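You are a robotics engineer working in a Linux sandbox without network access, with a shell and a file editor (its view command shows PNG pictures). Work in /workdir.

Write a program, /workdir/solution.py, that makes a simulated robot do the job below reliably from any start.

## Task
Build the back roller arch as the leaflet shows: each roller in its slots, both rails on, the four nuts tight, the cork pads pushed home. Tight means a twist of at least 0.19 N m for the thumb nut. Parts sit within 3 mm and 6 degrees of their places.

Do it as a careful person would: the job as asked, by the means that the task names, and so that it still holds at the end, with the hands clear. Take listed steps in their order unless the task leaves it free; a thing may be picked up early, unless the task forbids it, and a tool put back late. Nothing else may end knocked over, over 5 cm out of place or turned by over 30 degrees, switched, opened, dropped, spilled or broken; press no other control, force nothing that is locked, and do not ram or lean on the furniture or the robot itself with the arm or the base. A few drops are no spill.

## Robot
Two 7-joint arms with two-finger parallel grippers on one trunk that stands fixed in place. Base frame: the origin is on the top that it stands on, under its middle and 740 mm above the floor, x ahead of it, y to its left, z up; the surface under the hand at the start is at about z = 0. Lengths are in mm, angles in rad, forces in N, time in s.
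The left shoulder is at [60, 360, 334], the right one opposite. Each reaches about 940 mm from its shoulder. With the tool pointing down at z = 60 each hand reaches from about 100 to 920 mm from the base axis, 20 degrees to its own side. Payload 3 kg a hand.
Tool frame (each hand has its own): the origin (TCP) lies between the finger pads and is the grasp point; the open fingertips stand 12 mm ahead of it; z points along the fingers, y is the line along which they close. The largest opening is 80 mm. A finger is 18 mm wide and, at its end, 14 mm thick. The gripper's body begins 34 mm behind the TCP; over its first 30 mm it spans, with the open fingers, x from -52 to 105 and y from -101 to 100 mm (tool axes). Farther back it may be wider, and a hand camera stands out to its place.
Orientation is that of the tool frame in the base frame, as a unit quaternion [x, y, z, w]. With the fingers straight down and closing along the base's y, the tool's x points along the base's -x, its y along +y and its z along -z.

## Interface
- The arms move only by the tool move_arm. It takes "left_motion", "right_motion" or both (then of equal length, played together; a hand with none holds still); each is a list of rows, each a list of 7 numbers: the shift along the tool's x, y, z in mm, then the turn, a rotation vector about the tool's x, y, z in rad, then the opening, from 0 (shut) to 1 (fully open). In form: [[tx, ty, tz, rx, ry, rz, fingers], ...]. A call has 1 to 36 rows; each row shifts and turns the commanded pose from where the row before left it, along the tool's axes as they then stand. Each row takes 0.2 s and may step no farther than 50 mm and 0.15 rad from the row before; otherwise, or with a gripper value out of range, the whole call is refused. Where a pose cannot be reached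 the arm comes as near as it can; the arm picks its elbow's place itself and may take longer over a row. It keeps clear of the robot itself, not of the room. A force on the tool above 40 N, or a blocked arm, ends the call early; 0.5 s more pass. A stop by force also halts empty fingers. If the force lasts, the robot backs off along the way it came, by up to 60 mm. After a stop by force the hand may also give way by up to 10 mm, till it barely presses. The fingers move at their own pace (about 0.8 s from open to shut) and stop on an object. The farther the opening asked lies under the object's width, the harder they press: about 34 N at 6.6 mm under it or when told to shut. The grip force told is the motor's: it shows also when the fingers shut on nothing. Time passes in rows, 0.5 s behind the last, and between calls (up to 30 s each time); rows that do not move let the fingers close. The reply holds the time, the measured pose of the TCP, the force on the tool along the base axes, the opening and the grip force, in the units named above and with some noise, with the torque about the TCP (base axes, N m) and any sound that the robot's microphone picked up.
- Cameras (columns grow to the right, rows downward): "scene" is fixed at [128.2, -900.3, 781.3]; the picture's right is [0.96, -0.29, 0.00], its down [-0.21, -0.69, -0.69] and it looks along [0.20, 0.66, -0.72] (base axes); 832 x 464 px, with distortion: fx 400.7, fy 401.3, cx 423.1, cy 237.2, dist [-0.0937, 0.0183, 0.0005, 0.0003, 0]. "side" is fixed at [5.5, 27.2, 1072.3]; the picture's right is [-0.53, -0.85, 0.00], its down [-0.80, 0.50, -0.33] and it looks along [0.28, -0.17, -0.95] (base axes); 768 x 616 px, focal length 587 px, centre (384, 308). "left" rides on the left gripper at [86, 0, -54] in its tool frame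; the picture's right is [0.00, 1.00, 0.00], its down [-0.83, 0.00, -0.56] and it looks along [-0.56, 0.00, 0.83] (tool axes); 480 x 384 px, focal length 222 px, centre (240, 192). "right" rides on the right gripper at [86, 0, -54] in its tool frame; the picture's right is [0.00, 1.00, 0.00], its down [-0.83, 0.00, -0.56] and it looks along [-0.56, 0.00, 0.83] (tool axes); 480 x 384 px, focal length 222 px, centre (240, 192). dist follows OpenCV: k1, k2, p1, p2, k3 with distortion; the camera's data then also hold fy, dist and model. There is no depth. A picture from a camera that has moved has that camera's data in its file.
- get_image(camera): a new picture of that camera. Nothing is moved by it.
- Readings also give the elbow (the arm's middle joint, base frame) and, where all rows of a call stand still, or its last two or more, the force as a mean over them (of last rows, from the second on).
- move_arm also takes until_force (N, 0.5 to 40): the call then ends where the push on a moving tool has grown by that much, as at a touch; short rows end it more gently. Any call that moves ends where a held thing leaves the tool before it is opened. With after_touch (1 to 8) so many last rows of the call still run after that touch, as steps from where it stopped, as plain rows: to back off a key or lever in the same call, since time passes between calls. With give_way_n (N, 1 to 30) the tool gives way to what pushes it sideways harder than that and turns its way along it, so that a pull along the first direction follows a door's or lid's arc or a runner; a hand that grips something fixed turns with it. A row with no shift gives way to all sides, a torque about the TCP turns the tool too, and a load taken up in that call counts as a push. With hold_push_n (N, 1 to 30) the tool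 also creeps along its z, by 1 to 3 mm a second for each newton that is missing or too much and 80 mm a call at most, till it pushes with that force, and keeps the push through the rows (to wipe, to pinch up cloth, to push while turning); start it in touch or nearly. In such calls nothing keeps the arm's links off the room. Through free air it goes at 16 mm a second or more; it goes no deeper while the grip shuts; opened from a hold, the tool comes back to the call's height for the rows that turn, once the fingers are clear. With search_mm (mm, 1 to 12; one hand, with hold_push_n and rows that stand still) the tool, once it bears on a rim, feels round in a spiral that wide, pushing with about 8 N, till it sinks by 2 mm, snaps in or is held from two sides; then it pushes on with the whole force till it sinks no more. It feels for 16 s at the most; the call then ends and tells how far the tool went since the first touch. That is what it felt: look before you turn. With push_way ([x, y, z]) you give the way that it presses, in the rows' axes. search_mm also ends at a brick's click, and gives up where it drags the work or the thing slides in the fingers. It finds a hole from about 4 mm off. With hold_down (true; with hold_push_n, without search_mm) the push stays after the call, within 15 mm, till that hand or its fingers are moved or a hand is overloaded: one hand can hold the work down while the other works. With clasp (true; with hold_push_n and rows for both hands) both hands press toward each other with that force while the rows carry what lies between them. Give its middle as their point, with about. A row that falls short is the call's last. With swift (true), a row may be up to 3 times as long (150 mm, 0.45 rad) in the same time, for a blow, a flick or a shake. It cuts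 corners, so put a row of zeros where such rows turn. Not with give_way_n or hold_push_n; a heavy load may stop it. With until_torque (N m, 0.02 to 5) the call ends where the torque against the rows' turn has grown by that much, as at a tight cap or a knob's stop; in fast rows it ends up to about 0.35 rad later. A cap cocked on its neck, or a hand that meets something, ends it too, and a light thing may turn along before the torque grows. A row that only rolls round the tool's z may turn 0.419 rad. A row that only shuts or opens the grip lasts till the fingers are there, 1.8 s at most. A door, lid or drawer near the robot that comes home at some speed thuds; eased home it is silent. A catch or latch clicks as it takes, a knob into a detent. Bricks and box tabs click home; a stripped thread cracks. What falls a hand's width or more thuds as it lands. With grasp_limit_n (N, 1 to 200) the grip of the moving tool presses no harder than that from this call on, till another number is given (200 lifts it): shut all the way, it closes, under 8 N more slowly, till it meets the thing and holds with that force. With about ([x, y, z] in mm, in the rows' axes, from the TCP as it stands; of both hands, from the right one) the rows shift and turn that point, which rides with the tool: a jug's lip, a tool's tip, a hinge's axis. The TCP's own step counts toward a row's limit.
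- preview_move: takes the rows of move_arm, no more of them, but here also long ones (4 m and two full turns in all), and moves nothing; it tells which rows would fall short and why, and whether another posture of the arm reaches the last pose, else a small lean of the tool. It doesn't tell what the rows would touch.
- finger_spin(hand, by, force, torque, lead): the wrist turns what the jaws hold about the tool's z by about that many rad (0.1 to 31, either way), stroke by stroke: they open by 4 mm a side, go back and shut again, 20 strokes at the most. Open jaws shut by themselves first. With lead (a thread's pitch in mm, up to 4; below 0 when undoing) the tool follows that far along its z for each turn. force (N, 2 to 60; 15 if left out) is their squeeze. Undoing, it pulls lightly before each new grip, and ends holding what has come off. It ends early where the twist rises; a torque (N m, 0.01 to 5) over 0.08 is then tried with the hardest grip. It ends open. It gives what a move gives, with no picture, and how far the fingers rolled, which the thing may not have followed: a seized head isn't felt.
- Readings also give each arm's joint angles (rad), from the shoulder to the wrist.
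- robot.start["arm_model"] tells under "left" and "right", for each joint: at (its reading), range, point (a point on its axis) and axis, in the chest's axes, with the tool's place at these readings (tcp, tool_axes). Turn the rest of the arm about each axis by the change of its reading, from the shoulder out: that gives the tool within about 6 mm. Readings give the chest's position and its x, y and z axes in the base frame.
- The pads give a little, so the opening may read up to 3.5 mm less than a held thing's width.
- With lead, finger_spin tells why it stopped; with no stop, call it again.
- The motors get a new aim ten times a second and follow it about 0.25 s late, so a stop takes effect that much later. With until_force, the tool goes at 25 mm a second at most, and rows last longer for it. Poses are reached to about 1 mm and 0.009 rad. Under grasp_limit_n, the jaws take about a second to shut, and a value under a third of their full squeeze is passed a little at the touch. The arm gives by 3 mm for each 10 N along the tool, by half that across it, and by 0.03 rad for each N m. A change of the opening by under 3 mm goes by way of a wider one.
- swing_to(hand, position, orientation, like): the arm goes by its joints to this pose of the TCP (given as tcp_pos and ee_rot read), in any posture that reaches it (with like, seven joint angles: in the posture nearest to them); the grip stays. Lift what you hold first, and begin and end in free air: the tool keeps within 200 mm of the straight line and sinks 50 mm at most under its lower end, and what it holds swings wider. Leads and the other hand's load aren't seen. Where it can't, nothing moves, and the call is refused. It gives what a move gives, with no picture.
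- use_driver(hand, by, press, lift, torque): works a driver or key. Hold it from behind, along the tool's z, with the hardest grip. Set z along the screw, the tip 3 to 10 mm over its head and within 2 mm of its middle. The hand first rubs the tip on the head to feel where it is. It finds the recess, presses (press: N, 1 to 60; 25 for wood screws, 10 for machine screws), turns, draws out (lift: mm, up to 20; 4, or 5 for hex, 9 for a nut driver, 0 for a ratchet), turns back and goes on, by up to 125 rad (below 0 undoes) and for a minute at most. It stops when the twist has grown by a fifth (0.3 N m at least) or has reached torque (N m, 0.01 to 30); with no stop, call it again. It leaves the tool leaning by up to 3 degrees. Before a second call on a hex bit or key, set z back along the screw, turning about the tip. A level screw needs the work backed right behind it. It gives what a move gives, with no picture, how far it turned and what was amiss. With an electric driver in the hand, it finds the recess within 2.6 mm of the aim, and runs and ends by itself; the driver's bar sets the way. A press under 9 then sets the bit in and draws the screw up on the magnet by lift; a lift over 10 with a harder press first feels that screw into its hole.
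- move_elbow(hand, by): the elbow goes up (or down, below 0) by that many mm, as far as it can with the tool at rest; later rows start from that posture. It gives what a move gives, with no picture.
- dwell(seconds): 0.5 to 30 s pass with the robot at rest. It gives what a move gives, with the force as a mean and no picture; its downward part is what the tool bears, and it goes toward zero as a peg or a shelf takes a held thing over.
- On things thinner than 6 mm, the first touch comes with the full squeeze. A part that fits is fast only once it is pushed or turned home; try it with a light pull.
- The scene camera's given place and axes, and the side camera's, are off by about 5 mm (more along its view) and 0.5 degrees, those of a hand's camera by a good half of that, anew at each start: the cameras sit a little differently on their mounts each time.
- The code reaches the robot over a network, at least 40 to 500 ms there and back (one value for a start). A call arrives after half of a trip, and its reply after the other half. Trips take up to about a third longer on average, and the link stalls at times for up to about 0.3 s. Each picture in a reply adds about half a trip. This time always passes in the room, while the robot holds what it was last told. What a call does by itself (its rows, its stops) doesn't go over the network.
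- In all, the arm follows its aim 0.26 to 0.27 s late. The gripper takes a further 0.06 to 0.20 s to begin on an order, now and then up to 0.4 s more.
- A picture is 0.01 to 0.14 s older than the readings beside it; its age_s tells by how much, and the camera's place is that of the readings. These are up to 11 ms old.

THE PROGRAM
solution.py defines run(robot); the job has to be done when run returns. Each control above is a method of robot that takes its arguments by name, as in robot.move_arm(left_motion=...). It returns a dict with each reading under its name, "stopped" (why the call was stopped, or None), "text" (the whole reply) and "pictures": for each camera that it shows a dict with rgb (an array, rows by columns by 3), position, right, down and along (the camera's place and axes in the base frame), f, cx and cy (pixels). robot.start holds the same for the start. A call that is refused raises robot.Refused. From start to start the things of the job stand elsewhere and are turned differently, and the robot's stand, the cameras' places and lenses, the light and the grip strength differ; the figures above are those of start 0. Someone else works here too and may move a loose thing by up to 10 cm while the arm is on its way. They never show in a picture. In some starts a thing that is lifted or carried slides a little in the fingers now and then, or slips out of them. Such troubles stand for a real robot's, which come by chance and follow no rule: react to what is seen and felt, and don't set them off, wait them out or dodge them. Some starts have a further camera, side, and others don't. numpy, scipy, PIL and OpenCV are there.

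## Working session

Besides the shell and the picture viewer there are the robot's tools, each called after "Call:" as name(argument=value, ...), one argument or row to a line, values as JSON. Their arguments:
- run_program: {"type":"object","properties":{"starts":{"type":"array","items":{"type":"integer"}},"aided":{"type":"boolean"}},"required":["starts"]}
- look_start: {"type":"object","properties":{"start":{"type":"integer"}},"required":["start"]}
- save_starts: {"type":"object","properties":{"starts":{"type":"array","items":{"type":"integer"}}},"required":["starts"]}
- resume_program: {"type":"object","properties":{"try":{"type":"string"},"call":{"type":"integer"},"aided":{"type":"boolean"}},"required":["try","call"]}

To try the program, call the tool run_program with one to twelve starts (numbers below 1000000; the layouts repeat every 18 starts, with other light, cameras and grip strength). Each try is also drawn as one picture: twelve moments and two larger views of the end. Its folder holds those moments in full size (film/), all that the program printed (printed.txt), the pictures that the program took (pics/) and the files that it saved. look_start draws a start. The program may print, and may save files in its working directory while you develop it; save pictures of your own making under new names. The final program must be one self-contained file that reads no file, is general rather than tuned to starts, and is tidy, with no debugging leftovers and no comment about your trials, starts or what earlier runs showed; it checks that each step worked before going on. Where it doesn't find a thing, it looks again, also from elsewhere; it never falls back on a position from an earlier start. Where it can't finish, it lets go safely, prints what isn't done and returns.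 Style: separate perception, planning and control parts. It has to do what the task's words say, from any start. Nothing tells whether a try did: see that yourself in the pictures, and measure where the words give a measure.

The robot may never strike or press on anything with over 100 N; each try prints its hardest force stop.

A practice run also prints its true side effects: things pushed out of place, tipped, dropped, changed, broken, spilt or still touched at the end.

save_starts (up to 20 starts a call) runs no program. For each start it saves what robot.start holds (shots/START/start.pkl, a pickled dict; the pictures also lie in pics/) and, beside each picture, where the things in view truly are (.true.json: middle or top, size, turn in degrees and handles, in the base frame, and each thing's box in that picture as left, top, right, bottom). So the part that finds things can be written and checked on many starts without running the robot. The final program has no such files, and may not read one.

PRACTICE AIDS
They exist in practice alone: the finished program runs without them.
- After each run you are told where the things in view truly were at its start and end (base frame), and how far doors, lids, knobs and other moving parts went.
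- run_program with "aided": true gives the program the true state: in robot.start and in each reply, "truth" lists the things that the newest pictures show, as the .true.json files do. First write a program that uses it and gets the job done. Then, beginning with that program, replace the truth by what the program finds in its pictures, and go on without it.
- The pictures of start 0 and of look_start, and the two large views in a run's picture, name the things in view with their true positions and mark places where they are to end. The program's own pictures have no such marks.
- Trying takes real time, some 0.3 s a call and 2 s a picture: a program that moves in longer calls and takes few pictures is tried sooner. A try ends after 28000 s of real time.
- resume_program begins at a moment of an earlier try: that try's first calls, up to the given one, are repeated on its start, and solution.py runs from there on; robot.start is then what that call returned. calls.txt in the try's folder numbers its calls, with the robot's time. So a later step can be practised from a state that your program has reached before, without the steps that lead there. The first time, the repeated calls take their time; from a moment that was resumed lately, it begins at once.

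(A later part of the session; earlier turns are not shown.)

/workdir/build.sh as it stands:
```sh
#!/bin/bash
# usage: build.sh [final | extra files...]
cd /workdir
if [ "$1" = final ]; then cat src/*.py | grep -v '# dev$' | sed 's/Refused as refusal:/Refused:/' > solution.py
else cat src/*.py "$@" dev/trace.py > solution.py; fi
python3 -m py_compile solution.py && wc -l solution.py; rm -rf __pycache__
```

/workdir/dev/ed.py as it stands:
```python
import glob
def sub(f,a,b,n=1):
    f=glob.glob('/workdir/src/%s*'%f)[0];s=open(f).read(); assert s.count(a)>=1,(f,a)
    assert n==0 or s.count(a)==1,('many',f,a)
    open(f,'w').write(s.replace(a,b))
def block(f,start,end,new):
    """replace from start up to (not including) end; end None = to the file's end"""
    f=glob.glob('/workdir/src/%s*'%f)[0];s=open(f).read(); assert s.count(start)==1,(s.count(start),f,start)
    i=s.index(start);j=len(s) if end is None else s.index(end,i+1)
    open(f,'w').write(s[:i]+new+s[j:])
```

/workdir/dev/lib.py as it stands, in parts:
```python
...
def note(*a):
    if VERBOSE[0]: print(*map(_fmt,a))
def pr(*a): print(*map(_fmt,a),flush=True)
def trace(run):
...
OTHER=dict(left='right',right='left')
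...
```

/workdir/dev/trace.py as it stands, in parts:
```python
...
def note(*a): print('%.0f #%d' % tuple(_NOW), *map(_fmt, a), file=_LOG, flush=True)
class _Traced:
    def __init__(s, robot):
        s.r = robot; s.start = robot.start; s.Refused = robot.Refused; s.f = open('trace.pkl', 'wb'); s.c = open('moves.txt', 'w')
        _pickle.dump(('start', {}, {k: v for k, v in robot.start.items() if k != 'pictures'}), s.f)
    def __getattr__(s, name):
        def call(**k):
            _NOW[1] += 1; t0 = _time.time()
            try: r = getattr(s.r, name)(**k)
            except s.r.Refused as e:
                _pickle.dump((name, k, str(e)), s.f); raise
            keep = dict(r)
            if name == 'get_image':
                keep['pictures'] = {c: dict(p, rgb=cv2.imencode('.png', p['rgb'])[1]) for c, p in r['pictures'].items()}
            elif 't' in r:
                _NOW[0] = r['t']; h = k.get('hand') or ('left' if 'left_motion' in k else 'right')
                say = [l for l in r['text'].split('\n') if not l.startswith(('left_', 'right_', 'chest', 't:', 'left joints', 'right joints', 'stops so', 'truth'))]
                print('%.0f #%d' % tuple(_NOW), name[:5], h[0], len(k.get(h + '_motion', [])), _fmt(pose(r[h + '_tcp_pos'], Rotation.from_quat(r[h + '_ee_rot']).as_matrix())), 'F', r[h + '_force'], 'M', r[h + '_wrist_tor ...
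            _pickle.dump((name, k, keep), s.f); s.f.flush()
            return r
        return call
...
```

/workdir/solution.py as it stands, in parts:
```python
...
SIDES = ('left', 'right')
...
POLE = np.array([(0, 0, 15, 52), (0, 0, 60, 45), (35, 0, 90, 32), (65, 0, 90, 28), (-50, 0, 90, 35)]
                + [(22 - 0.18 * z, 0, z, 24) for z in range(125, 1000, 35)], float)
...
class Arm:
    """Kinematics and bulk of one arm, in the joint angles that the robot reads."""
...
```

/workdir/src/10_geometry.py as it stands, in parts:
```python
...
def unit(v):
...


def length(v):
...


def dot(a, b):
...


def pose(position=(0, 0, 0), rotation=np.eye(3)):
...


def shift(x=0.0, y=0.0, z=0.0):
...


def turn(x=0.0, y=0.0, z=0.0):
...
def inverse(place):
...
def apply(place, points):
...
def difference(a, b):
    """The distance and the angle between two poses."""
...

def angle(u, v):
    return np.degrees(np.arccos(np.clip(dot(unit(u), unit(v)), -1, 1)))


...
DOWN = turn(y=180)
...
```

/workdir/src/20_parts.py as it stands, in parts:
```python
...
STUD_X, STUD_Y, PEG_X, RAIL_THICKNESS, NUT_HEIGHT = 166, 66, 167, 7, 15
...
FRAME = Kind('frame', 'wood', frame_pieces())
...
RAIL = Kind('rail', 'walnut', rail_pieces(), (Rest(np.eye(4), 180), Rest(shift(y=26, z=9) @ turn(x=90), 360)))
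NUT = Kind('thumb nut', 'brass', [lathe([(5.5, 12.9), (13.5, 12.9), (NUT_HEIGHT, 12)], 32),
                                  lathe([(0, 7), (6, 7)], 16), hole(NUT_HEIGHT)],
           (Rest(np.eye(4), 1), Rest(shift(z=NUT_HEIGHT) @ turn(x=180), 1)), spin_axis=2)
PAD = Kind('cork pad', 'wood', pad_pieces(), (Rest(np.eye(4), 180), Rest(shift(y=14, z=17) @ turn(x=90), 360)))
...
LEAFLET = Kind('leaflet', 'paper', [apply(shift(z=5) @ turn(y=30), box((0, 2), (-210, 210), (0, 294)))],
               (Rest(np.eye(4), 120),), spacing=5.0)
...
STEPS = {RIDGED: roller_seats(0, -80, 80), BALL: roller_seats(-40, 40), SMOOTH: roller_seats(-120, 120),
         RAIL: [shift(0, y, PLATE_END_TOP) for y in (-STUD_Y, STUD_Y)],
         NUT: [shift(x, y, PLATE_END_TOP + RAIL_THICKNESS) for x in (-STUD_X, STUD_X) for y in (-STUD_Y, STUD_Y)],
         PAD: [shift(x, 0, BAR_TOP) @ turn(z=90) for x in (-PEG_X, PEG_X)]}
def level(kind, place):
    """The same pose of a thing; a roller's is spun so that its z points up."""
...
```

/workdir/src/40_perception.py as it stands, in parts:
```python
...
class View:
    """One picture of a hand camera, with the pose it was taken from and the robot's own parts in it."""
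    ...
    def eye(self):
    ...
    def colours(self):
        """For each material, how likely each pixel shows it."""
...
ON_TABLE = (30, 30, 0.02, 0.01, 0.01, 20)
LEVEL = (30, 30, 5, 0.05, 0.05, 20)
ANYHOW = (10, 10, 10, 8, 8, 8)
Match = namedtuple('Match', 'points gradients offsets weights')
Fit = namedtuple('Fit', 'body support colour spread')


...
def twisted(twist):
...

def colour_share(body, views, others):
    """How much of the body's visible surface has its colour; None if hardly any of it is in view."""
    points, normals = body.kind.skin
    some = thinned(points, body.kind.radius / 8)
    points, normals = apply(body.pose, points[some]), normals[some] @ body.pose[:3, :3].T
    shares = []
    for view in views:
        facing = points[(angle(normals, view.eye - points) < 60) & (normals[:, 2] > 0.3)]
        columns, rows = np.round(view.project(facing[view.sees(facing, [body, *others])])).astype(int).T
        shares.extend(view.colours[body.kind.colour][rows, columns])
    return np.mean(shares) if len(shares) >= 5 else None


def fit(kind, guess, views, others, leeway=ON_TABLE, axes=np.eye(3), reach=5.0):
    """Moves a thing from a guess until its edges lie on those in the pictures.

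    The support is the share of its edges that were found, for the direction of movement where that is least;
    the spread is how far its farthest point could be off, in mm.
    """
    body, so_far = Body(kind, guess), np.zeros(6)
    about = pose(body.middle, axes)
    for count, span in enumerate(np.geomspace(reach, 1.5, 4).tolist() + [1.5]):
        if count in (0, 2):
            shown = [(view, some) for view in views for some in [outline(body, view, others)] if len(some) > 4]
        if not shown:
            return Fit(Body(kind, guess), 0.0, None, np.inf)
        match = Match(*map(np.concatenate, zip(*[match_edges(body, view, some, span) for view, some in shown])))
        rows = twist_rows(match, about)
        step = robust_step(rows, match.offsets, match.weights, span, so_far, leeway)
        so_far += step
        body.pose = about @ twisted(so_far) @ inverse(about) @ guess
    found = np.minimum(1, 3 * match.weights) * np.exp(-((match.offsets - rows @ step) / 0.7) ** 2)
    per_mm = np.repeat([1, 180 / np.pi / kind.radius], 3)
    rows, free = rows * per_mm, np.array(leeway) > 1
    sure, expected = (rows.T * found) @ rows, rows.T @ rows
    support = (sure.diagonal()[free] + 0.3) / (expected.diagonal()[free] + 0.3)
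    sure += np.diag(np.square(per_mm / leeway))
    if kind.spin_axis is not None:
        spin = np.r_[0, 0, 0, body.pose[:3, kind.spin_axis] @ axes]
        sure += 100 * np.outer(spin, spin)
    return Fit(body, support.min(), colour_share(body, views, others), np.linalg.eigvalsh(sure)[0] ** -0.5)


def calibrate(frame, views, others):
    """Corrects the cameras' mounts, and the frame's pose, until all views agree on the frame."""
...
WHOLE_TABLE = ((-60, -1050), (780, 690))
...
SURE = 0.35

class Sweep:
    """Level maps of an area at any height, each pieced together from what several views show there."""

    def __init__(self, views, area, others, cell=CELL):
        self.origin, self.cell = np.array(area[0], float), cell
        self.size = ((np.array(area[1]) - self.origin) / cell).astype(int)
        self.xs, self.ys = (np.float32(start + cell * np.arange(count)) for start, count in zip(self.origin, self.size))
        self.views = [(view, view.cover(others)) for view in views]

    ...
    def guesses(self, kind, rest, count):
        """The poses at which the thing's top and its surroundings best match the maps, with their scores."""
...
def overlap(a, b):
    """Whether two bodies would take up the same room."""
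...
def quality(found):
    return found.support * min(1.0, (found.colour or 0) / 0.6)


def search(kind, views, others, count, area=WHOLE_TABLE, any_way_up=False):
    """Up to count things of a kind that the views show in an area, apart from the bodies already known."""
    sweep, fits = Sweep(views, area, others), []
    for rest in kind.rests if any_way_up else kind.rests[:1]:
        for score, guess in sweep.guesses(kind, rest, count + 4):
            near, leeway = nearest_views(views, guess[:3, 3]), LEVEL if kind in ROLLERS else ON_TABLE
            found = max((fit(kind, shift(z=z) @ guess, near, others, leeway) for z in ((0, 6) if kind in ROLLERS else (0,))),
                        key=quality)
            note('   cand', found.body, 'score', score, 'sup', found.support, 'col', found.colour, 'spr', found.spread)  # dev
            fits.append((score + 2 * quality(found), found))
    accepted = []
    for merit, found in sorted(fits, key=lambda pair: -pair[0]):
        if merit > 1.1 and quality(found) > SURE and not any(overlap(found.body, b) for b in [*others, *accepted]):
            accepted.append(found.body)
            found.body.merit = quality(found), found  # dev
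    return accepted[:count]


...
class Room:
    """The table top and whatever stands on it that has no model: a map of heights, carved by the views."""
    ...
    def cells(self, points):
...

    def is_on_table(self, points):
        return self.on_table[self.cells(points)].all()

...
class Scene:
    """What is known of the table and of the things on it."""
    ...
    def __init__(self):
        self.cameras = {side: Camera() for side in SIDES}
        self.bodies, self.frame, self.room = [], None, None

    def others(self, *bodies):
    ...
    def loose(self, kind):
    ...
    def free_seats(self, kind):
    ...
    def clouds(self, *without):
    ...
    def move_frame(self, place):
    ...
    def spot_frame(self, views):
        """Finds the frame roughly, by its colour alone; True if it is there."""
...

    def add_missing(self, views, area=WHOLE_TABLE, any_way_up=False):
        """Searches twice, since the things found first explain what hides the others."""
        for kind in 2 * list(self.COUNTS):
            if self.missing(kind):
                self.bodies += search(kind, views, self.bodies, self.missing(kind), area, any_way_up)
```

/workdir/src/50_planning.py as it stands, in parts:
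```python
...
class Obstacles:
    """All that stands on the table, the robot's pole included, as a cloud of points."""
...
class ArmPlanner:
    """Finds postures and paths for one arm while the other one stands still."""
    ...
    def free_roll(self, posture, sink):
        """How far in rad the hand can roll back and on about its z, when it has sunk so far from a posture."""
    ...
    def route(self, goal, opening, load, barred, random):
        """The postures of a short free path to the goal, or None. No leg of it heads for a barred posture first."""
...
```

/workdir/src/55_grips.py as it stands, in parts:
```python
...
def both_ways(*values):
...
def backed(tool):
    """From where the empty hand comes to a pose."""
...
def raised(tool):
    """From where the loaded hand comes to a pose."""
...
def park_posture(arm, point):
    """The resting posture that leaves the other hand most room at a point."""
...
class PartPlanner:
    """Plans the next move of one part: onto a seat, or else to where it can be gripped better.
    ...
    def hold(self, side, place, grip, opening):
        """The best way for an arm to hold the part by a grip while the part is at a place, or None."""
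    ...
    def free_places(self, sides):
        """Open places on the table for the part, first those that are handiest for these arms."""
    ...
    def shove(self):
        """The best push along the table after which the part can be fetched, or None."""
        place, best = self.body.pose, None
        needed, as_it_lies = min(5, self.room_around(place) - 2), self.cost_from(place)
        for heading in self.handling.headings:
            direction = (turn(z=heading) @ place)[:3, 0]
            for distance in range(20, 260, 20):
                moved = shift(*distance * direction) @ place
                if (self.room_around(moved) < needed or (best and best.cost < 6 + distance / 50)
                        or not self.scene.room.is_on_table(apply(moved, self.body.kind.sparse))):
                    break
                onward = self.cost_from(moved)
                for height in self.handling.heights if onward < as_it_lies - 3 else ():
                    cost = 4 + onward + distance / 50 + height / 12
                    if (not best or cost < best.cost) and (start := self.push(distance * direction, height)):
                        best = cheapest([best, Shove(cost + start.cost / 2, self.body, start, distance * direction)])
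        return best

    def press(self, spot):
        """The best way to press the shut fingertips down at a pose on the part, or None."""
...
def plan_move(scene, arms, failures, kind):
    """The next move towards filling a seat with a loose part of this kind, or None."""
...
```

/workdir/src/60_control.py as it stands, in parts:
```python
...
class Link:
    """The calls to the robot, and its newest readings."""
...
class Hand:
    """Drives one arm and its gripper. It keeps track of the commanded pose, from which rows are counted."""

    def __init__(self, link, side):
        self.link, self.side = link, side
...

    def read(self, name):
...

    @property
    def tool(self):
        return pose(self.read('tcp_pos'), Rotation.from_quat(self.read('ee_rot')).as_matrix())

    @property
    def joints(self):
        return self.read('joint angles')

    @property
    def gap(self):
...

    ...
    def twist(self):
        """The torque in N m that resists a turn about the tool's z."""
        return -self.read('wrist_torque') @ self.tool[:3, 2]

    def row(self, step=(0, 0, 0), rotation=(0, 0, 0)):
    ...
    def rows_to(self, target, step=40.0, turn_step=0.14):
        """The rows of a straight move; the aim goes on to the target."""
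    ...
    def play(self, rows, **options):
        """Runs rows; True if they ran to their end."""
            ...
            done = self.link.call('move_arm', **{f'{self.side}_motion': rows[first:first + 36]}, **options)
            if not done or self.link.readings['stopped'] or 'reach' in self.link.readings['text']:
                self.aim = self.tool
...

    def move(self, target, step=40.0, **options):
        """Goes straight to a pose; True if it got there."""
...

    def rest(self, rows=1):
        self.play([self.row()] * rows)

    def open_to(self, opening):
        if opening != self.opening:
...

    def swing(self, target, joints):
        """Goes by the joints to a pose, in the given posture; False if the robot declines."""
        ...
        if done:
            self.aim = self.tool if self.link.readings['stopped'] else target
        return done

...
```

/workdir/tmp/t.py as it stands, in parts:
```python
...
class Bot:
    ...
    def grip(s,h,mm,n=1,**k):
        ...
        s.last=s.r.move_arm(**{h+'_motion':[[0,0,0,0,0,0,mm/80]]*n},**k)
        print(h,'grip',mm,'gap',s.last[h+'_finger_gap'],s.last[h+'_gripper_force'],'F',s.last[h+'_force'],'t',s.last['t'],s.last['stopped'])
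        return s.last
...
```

```bash
cd /workdir/dev; python3 - <<'E'
from ed import *
sub('40','''def colour_share(body, views, others):
    """How much of the body's visible surface has its colour; None if hardly any of it is in view."""''','''def colour_share(body, colour, views, others):
    """How much of the body's visible surface has a colour; None if hardly any of it is in view."""''')
sub('40',"view.colours[body.kind.colour][rows, columns]","view.colours[colour][rows, columns]")
sub('40',"    return Fit(body, support.min(), colour_share(body, views, others), np.linalg.eigvalsh(sure)[0] ** -0.5)","    colour = colour_share(body, kind.colour, views, others)\n    return Fit(body, support.min(), colour, np.linalg.eigvalsh(sure)[0] ** -0.5)")
sub('40','''ANYHOW = (10, 10, 10, 8, 8, 8)
''','''ANYHOW = (10, 10, 10, 8, 8, 8)
ON_SEAT = (1.5, 1.5, 6, 3, 3, 1.5)
IN_HAND = (6, 0.4, 4, 0.5, 8, 0.4)
''')
sub('40','''    def is_on_table(self, points):''','''    def explain(self, body):
        """Takes a body that was found later off the map."""
        taken = np.zeros(self.heights.shape, bool)
        taken[self.cells(body.cloud)] = True
        self.heights[ndimage.binary_dilation(taken, iterations=3) & (self.heights < 70)] = 0
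        vars(self).pop('cloud', None)

    def is_on_table(self, points):''')
sub('40',"        self.bodies, self.frame, self.room = [], None, None\n","        self.bodies, self.lost, self.frame, self.room = [], [], None, None\n")
block('40','''    def add_missing(''',None,'''    def add_missing(self, views, area=WHOLE_TABLE, any_way_up=False):
        """Searches twice, since the things found first explain what hides the others."""
        for kind in 2 * list(self.COUNTS):
            for body in search(kind, views, self.bodies, self.missing(kind), area, any_way_up) if self.missing(kind) else ():
                note('found', body, body.merit[0])  # dev
                self.bodies.append(body)
                if self.room:
                    self.room.explain(body)

    def lose(self, body):
        """Notes that a body has to be searched for around its last place."""
        if body in self.bodies:
            note('lost', body)  # dev
            self.bodies.remove(body)
            self.lost.append(body)

    def notice_gaps(self, view, *without):
        """Loses the things in whose place the view shows the bare table."""
        for body in self.others(self.frame, *without):
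            if body.seat is None and body.kind is not LEAFLET and length(body.middle - view.eye) < 400:
                if (colour_share(body, 'table', [view], self.others(body)) or 0) > 0.6:
                    self.lose(body)

    def remeasure(self, body, views, leeway=ON_TABLE, axes=np.eye(3), nudges=()):
        """Corrects a body's pose; False if the views don't show it there. Nudges are twists to further guesses."""
        about, fits = pose(body.middle, axes), []
        for nudge in (np.zeros(6), *nudges):
            guess = about @ twisted(nudge) @ inverse(about) @ body.pose
            fits.append(fit(body.kind, guess, views, self.others(body), leeway, axes, reach=7))
            if quality(fits[0]) > 0.6:
                break
        found = max(fits, key=quality)
        note('  fit', found.body, 'moved', difference(body.pose, found.body.pose), 'sup', found.support, 'col', found.colour, 'spr', found.spread, len(fits), versus(found.body, views))  # dev
        if quality(found) > SURE:
            body.pose = found.body.pose
            self.move_frame(self.frame.pose)
        return quality(found) > SURE

    def find_frame_again(self, views):
        """Finds the frame near its last place, with all that is built into it; True if it is there."""
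        old, standing = self.frame.pose, [body for body in self.others(self.frame) if body.seat is None]
        for _, guess in Sweep(views, area_around(old[:3, 3], 380), []).guesses(FRAME, FRAME.rests[0], 3):
            guess = min((guess, guess @ turn(z=180)), key=lambda place: difference(old, place)[1])
            self.move_frame(fit(FRAME, guess, views, standing, reach=8).body.pose)
            if self.remeasure(self.frame, views):
                return True
        self.move_frame(old)
        return False
''')
sub('40','''class Sweep:''','''def area_around(point, reach):
    return point[:2] - reach, point[:2] + reach


class Sweep:''')
sub('40',"return found.support * min(1.0, (found.colour or 0) / 0.6)","return found.support * (0.7 if found.colour is None else min(1.0, found.colour / 0.6))")
sub('40',"if merit > 1.1 and quality(found) > SURE and not any(overlap(found.body, b) for b in [*others, *accepted]):","if (merit > 1.1 and found.colour and quality(found) > SURE\n                and not any(overlap(found.body, other) for other in [*others, *accepted])):")
block('60','''    def rest(self''','''    def open_to''','''    def creep(self, target, force=5.0, speed=25.0):
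        """Goes slowly straight to a pose; False if the tool met something on the way."""
        return self.move(target, step=speed / 5, until_force=force)

    def align(self, target):
        """Goes to a pose through free air and corrects what the readings show to be off; True if it got there."""
        for _ in range(3):
            if not self.play(self.rows_to(target, step=20, turn_step=0.1) + [self.row()]):
                return False
            self.aim = self.tool
            if np.all(np.less(difference(self.aim, target), (0.35, 0.2))):
                break
        return True

    def rest(self, rows=1):
        self.play([self.row()] * rows)

''')
sub('60','''    @property
    def twist(self):''','''    @property
    def stopped(self):
        return bool(self.link.readings['stopped'])

    @property
    def twist(self):''')
sub('60',"if not done or self.link.readings['stopped'] or","if not done or self.stopped or")
sub('60',"self.tool if self.link.readings['stopped'] else target","self.tool if self.stopped else target")
open('/workdir/src/60_control.py','a').write('''

class Setback(Exception):
    """A move didn't work out as planned."""


Load = namedtuple('Load', 'side body in_hand')


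class Rig:
    """Both arms at work in the scene: they travel round the things and each other, carry a part and take views."""

    def __init__(self, robot, scene):
        self.link, self.scene, self.load = Link(robot), scene, None
        self.hands = {side: Hand(self.link, side) for side in SIDES}
        self.arms = {side: Arm(robot.start['arm_model'][side], robot.start['chest position']) for side in SIDES}
        self.random = np.random.default_rng(0)

    def take(self, side, body):
        """Notes that a hand holds a body as it lies now."""
        self.load = Load(side, body, inverse(self.hands[side].aim) @ body.pose)

    def check_load(self):
        """Keeps the carried part's pose up to date, and notices when it has left the fingers."""
        if self.load:
            side, body, in_hand = self.load
            body.pose = self.hands[side].aim @ in_hand
            if self.hands[side].gap < HANDLING[body.kind].width - 6:
                self.load = None
                self.scene.lose(body)
                raise Setback(f'a {body.kind.name} slipped out of the fingers')

    def planner(self, side):
        carried = [self.load.body] if self.load and self.load.side == side else []
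        return ArmPlanner(self.arms[side], self.hands[side].joints, Obstacles(self.scene.clouds(*carried)),
                          self.arms[OTHER[side]], self.hands[OTHER[side]].joints)

    def travel(self, side, tool, joints):
        """Brings a hand to a pose in a given posture; False if no way was found."""
        hand, barred, load = self.hands[side], [], np.zeros((0, 3))
        if self.load and self.load.side == side:
            load = apply(self.load.in_hand, self.load.body.kind.sparse)
        for _ in range(5):
            path = self.planner(side).route(joints, hand.gap, load, barred, self.random)
            if path is None: note('no route')  # dev
            for posture in path or ():
                if not hand.swing(tool if posture is joints else self.arms[side].tool(posture), posture):
                    barred.append(posture)
                    break
                if hand.stopped:
                    hand.rest(4)
                    self.check_load()
                    raise Setback('an arm was stopped on its way')
                self.check_load()
                if posture is joints:
                    return True
        return False

    def park(self, side, point):
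        """Takes an arm out of the way of work at a point."""
        posture = park_posture(self.arms[side], point)
        if np.abs(posture - self.hands[side].joints).max() > 0.25:
            self.travel(side, self.arms[side].tool(posture), posture)

    def go(self, reach, tool, joints):
        """Makes room for a reach and travels to one of its ends."""
        self.park(OTHER[reach.side], reach.tool[:3, 3])
        if not self.travel(reach.side, tool, joints):
            raise Setback('an arm found no way')

    def view(self, side):
        hand, arm, other = self.hands[side], self.arms[side], self.arms[OTHER[side]]
        picture = hand.picture()
        balls = np.vstack([POLE, arm.base, arm.balls(hand.joints)[arm.part_of_ball < 5],
                           other.base, other.balls(self.hands[OTHER[side]].joints)])
        view = View(self.scene.cameras[side], picture, hand.read('tcp_pos'), hand.gap, balls)
        view.truth = picture.get('truth')  # dev
        hand.aim = view.tool
        self.check_load()
        self.scene.notice_gaps(view, self.load and self.load.body)
        return view

    def look(self, side, target, distance, unlike=(), slants=(0, 22, 40)):
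        """A list with a view of the target that differs from those given; empty if the hand can't get one."""
        viewpoints = self.planner(side).viewpoints(np.asarray(target, float), distance, self.hands[side].gap,
                                                   [view.tool for view in unlike], slants)
        return next(([self.view(side)] for tool, joints in viewpoints[:3] if self.travel(side, tool, joints)), [])

    def look_around(self, target, distances, views=(), slants=(0, 22, 40)):
        """Adds views of a target from several sides, by whichever hand is placed better."""
        views, fresh = list(views), []
        for side in sorted(SIDES, key=lambda side: abs(length(target[:2] - self.arms[side].shoulder[:2]) - 420)):
            if not fresh:
                self.park(OTHER[side], target)
                for distance in distances:
                    fresh += self.look(side, target, distance, views + fresh, slants)
        return views + fresh
''')
E
cat > ../src/70_skills.py <<'E'


# ======================================================================================
# The job: single moves with a part
# ======================================================================================

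SLIDES = [np.array((x, 0, z, 0, pitch, 0)) for x, z, pitch in
          [(0, 5, 0), (0, 10, 0)] + [(x, z, 0) for x in both_ways(5, 11) for z in (0, 6)]
          + [(0, 2, pitch) for pitch in both_ways(6, 13, 22)]]
PROBES = [(0, 0), (0, 0), (1.2, 0), (-1.2, 0), (0, 1.2), (0, -1.2), (2.2, 0), (-2.2, 0), (0, 2.2), (0, -2.2)]
TIGHT, THREAD_PITCH = 0.19, 1.0


class Fitter:
    """Carries out planned moves and checks each. One that fails raises a Setback, with the hand in free air."""

    def __init__(self, rig):
        self.rig, self.scene, self.failures = rig, rig.scene, {side: [] for side in SIDES}

    def planner(self, body, seats=()):
        return PartPlanner(self.scene, self.rig.arms, self.failures, body, seats)

    def fail(self, reach, reason):
        self.failures[reach.side].append(reach.tool)
        raise Setback(reason)

    def go(self, reach, tool, joints):
        """Makes room for a reach and travels to one of its ends."""
        self.rig.park(OTHER[reach.side], reach.tool[:3, 3])
        if not self.rig.travel(reach.side, tool, joints):
            self.fail(reach, 'an arm found no way')

    def sight(self, side, body):
        """Measures a lying part from close by. Gives the correction of its pose."""
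        before, view = body.pose, self.rig.view(side)
        if body in self.scene.bodies and not self.scene.remeasure(body, [view]):
            self.scene.lose(body)
        if self.scene.lost or difference(before, body.pose)[0] > 5:
            raise Setback('something has been moved')
        if body.kind is NUT:
            body.pose = pose(body.pose[:3, 3], before[:3, :3])
        return body.pose @ inverse(before)

    def shove(self, plan):
        """Pushes a part along the table with the shut fingertips."""
        hand, body = self.rig.hands[plan.start.side], plan.body
        hand.open_to(0)
        self.go(plan.start, raised(plan.start.tool), plan.start.raised)
        correction = self.sight(hand.side, body)
        start = correction @ plan.start.tool
        way = correction[:3, :3] @ (plan.way + RUN_UP * unit(plan.way))
        done = hand.align(raised(start)) and hand.creep(start) and hand.creep(shift(*way) @ start, force=12)
        gone = max(0, dot(hand.tool[:3, 3] - start[:3, 3], unit(way)) - RUN_UP)
        body.pose = shift(*gone * unit(way)) @ body.pose
        hand.move(shift(*-min(gone, 3) * unit(way)) @ hand.aim)
        hand.move(raised(hand.aim), step=15)
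        self.scene.lose(body)
        if not done:
            self.fail(plan.start, f'a {body.kind.name} could not be pushed')

    def pick(self, body, reach):
        """Grips a lying part and lifts it."""
        hand, handling = self.rig.hands[reach.side], HANDLING[body.kind]
        hand.open_to(handling.opening)
        self.go(reach, backed(reach.tool), reach.backed)
        tool = self.sight(hand.side, body) @ reach.tool
        there = hand.align(tool @ shift(z=-45)) and hand.creep(tool, force=4, speed=20)
        if there:
            hand.open_to(0)
        if not there or abs(hand.gap - handling.width) > 3:
            hand.open_to(handling.opening)
            hand.move(backed(tool), step=15)
            self.scene.lose(body)
            self.fail(reach, f'a {body.kind.name} could not be gripped')
        hand.aim = hand.tool
        self.rig.take(hand.side, body)
        lifted = hand.creep(raised(tool), force=12)
        hand.rest(1 if lifted else 4)
        self.rig.check_load()
        if not lifted:
            hand.creep(tool)
            self.let_go(handling.opening)
            self.scene.lose(body)
            self.fail(reach, f'a {body.kind.name} could not be lifted')

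    def let_go(self, opening):
        hand, self.rig.load = self.rig.hands[self.rig.load.side], None
        hand.open_to(opening)
        hand.move(hand.aim @ shift(z=-20), step=6)
        hand.move(hand.aim @ shift(z=20 - BACK_OFF), step=20)

    def measure_load(self, views):
        """Measures how the part lies in the fingers, since it may have slid."""
        side, body, _ = self.rig.load
        leeway = np.maximum(IN_HAND, (0, 1.5, 0, 5, 0, 0) if body.kind is RAIL else 0)
        if self.scene.remeasure(body, views, leeway, self.rig.hands[side].aim[:3, :3], SLIDES):
            self.rig.take(side, body)

    def tool_for(self, place, like):
        """The tool pose that brings the carried part to a place, as much like a given one as the part allows."""
        _, body, in_hand = self.rig.load
        turns = [flip.pose for flip in FLIPS]
        if body.kind.spin_axis is not None:
            turns = [flip @ turn(*spin * np.eye(3)[body.kind.spin_axis]) for flip in turns for spin in range(360)]
        return max((place @ twist @ inverse(in_hand) for twist in turns),
                   key=lambda tool: np.trace(tool[:3, :3].T @ like[:3, :3]))

    def lay_down(self, reach, place):
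        """Sets the carried part down on the table."""
        hand, body = self.rig.hands[reach.side], self.rig.load.body
        self.go(reach, raised(reach.tool), reach.raised)
        self.measure_load([self.rig.view(hand.side)])
        tool = self.tool_for(place, reach.tool)
        if hand.align(shift(z=40) @ tool) and hand.creep(shift(z=6) @ tool, force=4):
            hand.creep(shift(z=-2) @ tool, force=3, speed=8)
        self.rig.check_load()
        if body.pose[2, 3] > place[2, 3] + 4:
            hand.move(raised(tool), step=15)
            self.fail(reach, f'a {body.kind.name} could not be set down')
        self.let_go(HANDLING[body.kind].opening)
        body.pose = place

    def watch_rail(self, side):
        """Views of the carried rail's nearer end by the other hand, since the fingers hide it from their own."""
        rail, watcher, views = self.rig.load.body, OTHER[side], []
        ends = apply(rail.pose, [(x, 0, 0) for x in both_ways(STUD_X - 10)])
        end = min(ends, key=lambda point: length(point - self.rig.arms[watcher].shoulder))
        for distance in (170, 190, 260, 330):
            if len(views) < 2:
                views += self.rig.look(watcher, end, distance, views, slants=(30, 45, 60))
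        return views

    def aim_at_seat(self, reach, seat):
        """Measures the frame and the part over it. Gives the tool pose that has the part on its seat."""
        views = self.watch_rail(reach.side) if self.rig.load.body.kind is RAIL else []
        views.append(self.rig.view(reach.side))
        self.measure_load(views)
        if not self.scene.remeasure(self.scene.frame, views):
            note('frame unsure')  # dev
        return self.tool_for(self.scene.frame.pose @ seat, reach.tool)

    def come_to_seat(self, reach, grip, seat):
        """Brings the carried part over its seat, wherever the frame stands by now. Gives the reach for that."""
        hand, frame = self.rig.hands[reach.side], self.scene.frame
        for _ in range(3):
            high = raised(raised(reach.tool))
            posture = self.rig.planner(hand.side).posture(high, reach.raised, within=0.7, pull=3)
            self.go(reach, *((high, posture[0]) if posture else (raised(reach.tool), reach.raised)))
            before, view = frame.pose, self.rig.view(hand.side)
            self.measure_load([view])
            if not self.scene.remeasure(frame, [view]):
                self.scene.find_frame_again(self.rig.look_around(frame.middle, (330, 330)))
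            elif np.all(np.less(difference(before, frame.pose), (6, 2))):
                return reach
            reach = self.planner(self.rig.load.body).put(hand.side, grip, seat)
            if not reach:
                break
        raise Setback('the frame is not where it was')

    def lower_onto_seat(self, reach, seat):
        """Lowers the carried part into its slots or onto its studs or pegs, feeling for them if need be."""
        hand, body = self.rig.hands[reach.side], self.rig.load.body
        handling, home = HANDLING[body.kind], self.tool_for(self.scene.frame.pose @ seat, reach.tool)
        hand.align(shift(z=handling.clear + 12) @ home)
        for count, (along, across) in enumerate(PROBES):
            if count in (0, 1, 6):
                home = self.aim_at_seat(reach, seat)
            goal = shift(*(self.scene.frame.pose @ seat)[:3, :2] @ (along, across)) @ home
            if hand.align(shift(z=handling.clear) @ goal):
                torque = hand.read('wrist_torque')
                hand.creep(shift(z=handling.drop - 0.5) @ goal, force=4, speed=10)
                self.rig.check_load()
                height, tipping = hand.tool[2, 3] - goal[2, 3], (hand.read('wrist_torque') - torque) @ goal[:3, 1]
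                note('  lowered', count, 'height', height, 'tipping', tipping, hand.read('force'))  # dev
                if height < handling.drop + 2.5 and (body.kind is not RAIL or abs(tipping) < 0.1):
                    return goal
                hand.creep(shift(z=handling.clear) @ goal, force=12)
        hand.move(raised(hand.aim), step=15)
        self.fail(reach, f'a {body.kind.name} would not go onto its seat')

    def screw(self, stud):
        """Runs the held nut down its stud, stroke by stroke, and tightens it. Gives the greatest twist felt."""
        hand = self.rig.hands[self.rig.load.side]
        back, on = self.rig.planner(hand.side).free_roll(hand.joints, 0)
        back = max(back, min(on, 2) - 4)
        on, start, self.rig.load = min(on, back + 4), hand.tool, None
        start = pose((*stud[:2, 3], SCREWING_HEIGHT), (turn(z=heading(start @ DOWN)) @ DOWN)[:3, :3])

        def rolled(roll, sink=0.0):
            return start @ shift(z=sink) @ turn(z=np.degrees(roll))

        hand.creep(hand.aim @ shift(z=3), force=3, speed=8)
        roll, turned = 0.0, 0.0
        while turned < 75:
            if on > roll and not hand.roll(on - roll, THREAD_PITCH, until_torque=0.15):
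                break
            turned += on - roll
            hand.open_to(HANDLING[NUT].release)
            hand.aim = hand.tool
            hand.play(hand.rows_to(rolled(on)) + hand.roll_rows(back - on))
            hand.open_to(0)
            roll = back
        twists = [hand.twist]
        for _ in range(6):
            hand.roll(0.06)
            twists.append(hand.twist)
        note('  screwed', turned, (back, on), twists, hand.read('gripper_force'))  # dev
        hand.open_to(HANDLING[NUT].release)
        hand.aim = hand.tool
        hand.move(backed(hand.aim), step=15)
        return max(twists)

    def press_home(self, body, seat):
        """Presses a part down with the shut fingertips. Gives how high it then stands over its seat."""
        place = self.scene.frame.pose @ seat
        outwards = 4 * np.sign(seat[1, 3]) if body.kind is RAIL else 0
        reach = self.planner(body).press(place @ shift(0, outwards, body.kind.corners[:, 2].max()))
        if not reach:
            return np.inf
        hand = self.rig.hands[reach.side]
        hand.open_to(0)
        self.go(reach, raised(reach.tool), reach.raised)
        if hand.align(shift(z=25) @ reach.tool) and hand.creep(shift(z=9) @ reach.tool):
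            hand.creep(shift(z=-12) @ reach.tool, force=26 if body.kind is PAD else 10, speed=8)
        height = hand.tool[2, 3] - reach.tool[2, 3]
        note('  pressed', height, hand.read('force'))  # dev
        hand.move(raised(reach.tool), step=15)
        return height

    def seat_error(self, body, seat, views):
        """How far in mm and degrees the views show a part to be off a seat."""
        place = self.scene.frame.pose @ seat
        body.pose, body.seat = place, None
        if not self.scene.remeasure(body, views, ON_SEAT, place[:3, :3], [np.eye(6)[2] * z for z in (5, 10, 17)]):
            return np.inf, np.inf
        axis = body.kind.spin_axis
        distance, turned = difference(place, body.pose)
        return distance, turned if axis is None else angle(place[:3, axis], body.pose[:3, axis])

    def confirm(self, body, seat, views):
        """Marks a part as built in if it is seen on its seat; else it is lost. True if it is."""
        for again in (False, True):
            if again:
                views = self.rig.look_around(apply(self.scene.frame.pose @ seat, body.kind.middle),
                                             (200, 200, 240), slants=(30, 45))
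            self.scene.remeasure(self.scene.frame, views)
            error = self.seat_error(body, seat, views)
            note('  seat error', error)  # dev
            if np.all(np.less(error, (2.5, 4) if again else (1.8, 3))):
                body.pose, body.seat = self.scene.frame.pose @ seat, seat
                return True
        if np.isinf(error[0]):
            self.scene.lose(body)
        return False

    def build_in(self, reach, grip, seat):
        """Fits the carried part to its seat."""
        body = self.rig.load.body
        reach = self.come_to_seat(reach, grip, seat)
        self.lower_onto_seat(reach, seat)
        if body.kind is NUT:
            self.screw(self.scene.frame.pose @ seat)
        else:
            self.let_go(HANDLING[body.kind].release)
        body.pose = self.scene.frame.pose @ seat
        if body.kind is PAD:
            self.press_home(body, seat)
        if not self.confirm(body, seat, [self.rig.view(side) for side in SIDES
                                         if length(self.rig.hands[side].tool[:3, 3] - body.middle) < 400]):
            self.fail(reach, f'a {body.kind.name} does not sit right')

    def carry_out(self, plan):
        if isinstance(plan, Shove):
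            self.shove(plan)
            return
        self.pick(plan.body, plan.pick)
        if plan.seat is None:
            self.lay_down(plan.put, level(plan.body.kind, plan.put.tool @ inverse(plan.grip.pose)))
        else:
            self.build_in(plan.put, plan.grip, plan.seat)

    def empty_hand(self):
        """Sets a part that is still in hand down at a free place."""
        side, body, in_hand = self.rig.load
        planner, grip = self.planner(body), Option(0, inverse(in_hand))
        for place in planner.free_places([side]):
            if reach := planner.hold(side, place, grip, HANDLING[body.kind].opening):
                self.lay_down(reach, place)
                return
        raise Setback(f'there is no place to set a {body.kind.name} down')
E
cat > ../src/80_job.py <<'E'


# ======================================================================================
# The job: the steps in their order
# ======================================================================================

STATIONS = {'left': [(340, 480), (380, 240), (380, 0), (150, 0)],
            'right': [(150, -680), (380, -740), (380, -490), (380, -240)]}
MOST_SETBACKS = 8


class Job:
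    """Surveys the table, then fills seat after seat in the leaflet's order, planning anew after each move."""

    def __init__(self, robot):
        self.scene = Scene()
        self.rig = Rig(robot, self.scene)
        self.fitter = Fitter(self.rig)

    def draw_back(self):
        """Takes both hands up and away from whatever may stand at the back of the table."""
        for hand in self.rig.hands.values():
            x, y, z = hand.tool[:3, 3]
            hand.move(pose((min(x, 400), y, max(z, 350)), hand.tool[:3, :3]))

    def sweep_table(self, offset=(0, 0), distance=400):
        views = []
        for side, spots in STATIONS.items():
            for spot in np.add(spots, offset):
                self.rig.park(OTHER[side], spot)
                views += self.rig.look(side, (*spot, 0), distance, slants=(0, 10))
        return views

    def survey(self):
        """Finds the frame, calibrates the cameras on it, and then maps all else."""
        scene, views = self.scene, self.sweep_table()
        if not scene.spot_frame(views):
            views += self.sweep_table((-50, 90), 340)
            if not scene.spot_frame(views):
                raise Setback('the frame was not found')
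        for side in SIDES[::-1]:
            self.rig.park(OTHER[side], scene.frame.middle)
            own = []
            for distance in (300, 230, 230):
                own += self.rig.look(side, scene.frame.middle, distance, own, slants=(15, 30))
            views += own
        calibrate(scene.frame, views, [])
        scene.add_missing(views)
        scene.room = Room(views, scene.bodies)

    def search_lost(self):
        """Looks for each lost thing around its last place."""
        while self.scene.lost:
            body, views = self.scene.lost.pop(), []
            spot, missing = body.middle * (1, 1, 0), self.scene.missing(body.kind)
            for distances in ((260, 260), (340, 340)):
                if missing and self.scene.missing(body.kind) >= missing:
                    views = self.rig.look_around(spot, distances, views)
                    self.scene.add_missing(views, area_around(spot, 200 + body.kind.radius), any_way_up=True)

    def advance(self, kind):
        """Makes one move towards building in a part of this kind."""
        if not self.scene.loose(kind):
            self.scene.add_missing(self.sweep_table(self.rig.random.uniform(-90, 90, 2), 340), any_way_up=True)
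        if not self.scene.loose(kind):
            raise Setback(f'a {kind.name} was not found')
        plan = plan_move(self.scene, self.rig.arms, self.fitter.failures, kind)
        if not plan:
            raise Setback(f'no way was found to fetch a {kind.name}')
        note_plan(self, plan)  # dev
        self.fitter.carry_out(plan)

    def work(self):
        """Goes on until all seats are filled."""
        if self.rig.load:
            self.fitter.empty_hand()
        if not self.scene.room:
            self.draw_back()
            self.survey()
        while kind := next((kind for kind in STEPS if self.scene.free_seats(kind)), None):
            self.search_lost()
            self.advance(kind)

    def finish(self):
        for side in SIDES:
            self.rig.park(side, (400, 0))


def run(robot):
    job = Job(robot)
    for _ in range(MOST_SETBACKS):
        try:
            job.work()
            break
        except Setback as setback:
            note('SETBACK', setback)  # dev
            print(f'Setback: {setback}.')
    job.finish()
    left = [f'{len(seats)} x {kind.name}' for kind in STEPS if (seats := job.scene.free_seats(kind))]
    print('Not done: ' + ', '.join(left) + '.' if left else 'The arch is built.')
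E
python3 - <<'E'
from ed import *
block('60','''    def go(self, reach''','''    def view(self''','')
sub('60','''    def rest(self''','''    def roll_rows(self, roll, pitch=0.0):
        """The rows that roll the tool by so many rad about its z, following a thread; the aim goes along."""
        count, sink = int(abs(roll) / 0.401) + 1, pitch * roll / (2 * np.pi)
        self.aim = self.aim @ shift(z=sink) @ turn(z=np.degrees(roll))
        return [self.row((0, 0, sink / count), (0, 0, roll / count))] * count

    def roll(self, roll, pitch=0.0, **options):
        return self.play(self.roll_rows(roll, pitch), **options)

    def rest(self''')
sub('10','''def angle(u, v):''','''def heading(place):
    return np.degrees(np.arctan2(place[1, 0], place[0, 0]))


def angle(u, v):''')
sub('55',"for heading in self.handling.headings:\n            direction = (turn(z=heading) @ place)","for yaw in self.handling.headings:\n            direction = (turn(z=yaw) @ place)")
sub('70','''        if not self.scene.remeasure(self.scene.frame, views):
            note('frame unsure')  # dev
''','''        self.scene.remeasure(self.scene.frame, views)
''')
s=open('trace.py').read()
s=s.replace('''            if name == 'get_image':
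''','''            if name == 'get_image':
                for p in r['pictures'].values(): p['truth'] = r.get('truth')
''')
s=s.replace('''class _Traced:''','''_TK = {'frame': 'arch frame', 'rail': 'curved rail'}
def versus(body, views):
    ts = [t for v in views for t in (getattr(v, 'truth', None) or []) if t['name'] == _TK.get(body.kind.name, body.kind.name)]
    if not ts: return ''
    t = min(ts, key=lambda t: length(body.middle - t['centre']))
    dy = (heading(body.pose) - t['yaw'] + 45) % 90 - 45 if body.kind is not NUT else 0
    return 'ERR %s yaw %.1f tilt %s' % ((body.middle - t['centre']).round(1), dy, t.get('tilt'))
def note_plan(job, p):
    S = job.scene
    if not hasattr(note_plan, 'f'): note_plan.f = open('scenes.pkl', 'wb'); _pickle.dump({k: v for k, v in vars(S.room).items() if k != 'cloud'}, note_plan.f)
    _pickle.dump((_NOW[1], [(b.kind.name, b.pose, b.seat) for b in S.bodies], {s: (c.mount, c.tints) for s, c in S.cameras.items()}), note_plan.f); note_plan.f.flush()
    if p is None: return
    if isinstance(p, Shove): note('PLAN shove', p.body, p.start.side, p.start.tool, p.way, p.cost)
    else: note('PLAN', type(p).__name__, p.body, p.pick.side, p.pick.tool, '->', 'aside' if p.seat is None else p.seat[:2, 3], p.put.tool, p.cost)
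class _Traced:''')
open('trace.py','w').write(s)
s=open('lib.py').read()
s=s.replace("def pr(*a)","exec(open('/workdir/dev/trace.py').read().split('_TK =')[1].split('def note_plan')[0].join(['_TK =','']))\ndef pr(*a)")
open('lib.py','w').write(s)
E
cat t11.py; cd ..; ./build.sh
```

```text
from lib import *
VERBOSE[0]=len(sys.argv)==2
for i in map(int,sys.argv[1:]):
    run=SURVEYS[i];T=trace(run);B=truths(T);t0=time.time();S=Scene();V,cams,arms=mkviews(T,S.cameras)
    S.spot_frame(V);calibrate(S.frame,V,[]);S.add_missing(V);S.room=Room(V,S.bodies)
    print(i,[k.name for k in S.COUNTS if S.missing(k)],*[b.kind.name[:2]+'%.0f'%(100*b.merit[0])+('/%.1f'%min(length(o.middle-b.middle) for o in B if o.kind is b.kind) if b.kind in TRUEKIND.values() else '') for b in S.bodies[1:]],len(S.room.cloud),'%.0fs'%(time.time()-t0),flush=True)
    pass
    pickle.dump(([(b.kind.name,b.pose) for b in S.bodies],S.room,arms),open(f'/workdir/tmp/scene{i}.pkl','wb'))
if VERBOSE[0]: mont([overlay(V[j],S.bodies,1.7) for j in(2,5,9,11)],'/workdir/tmp/m.png',2)
2142 solution.py
```

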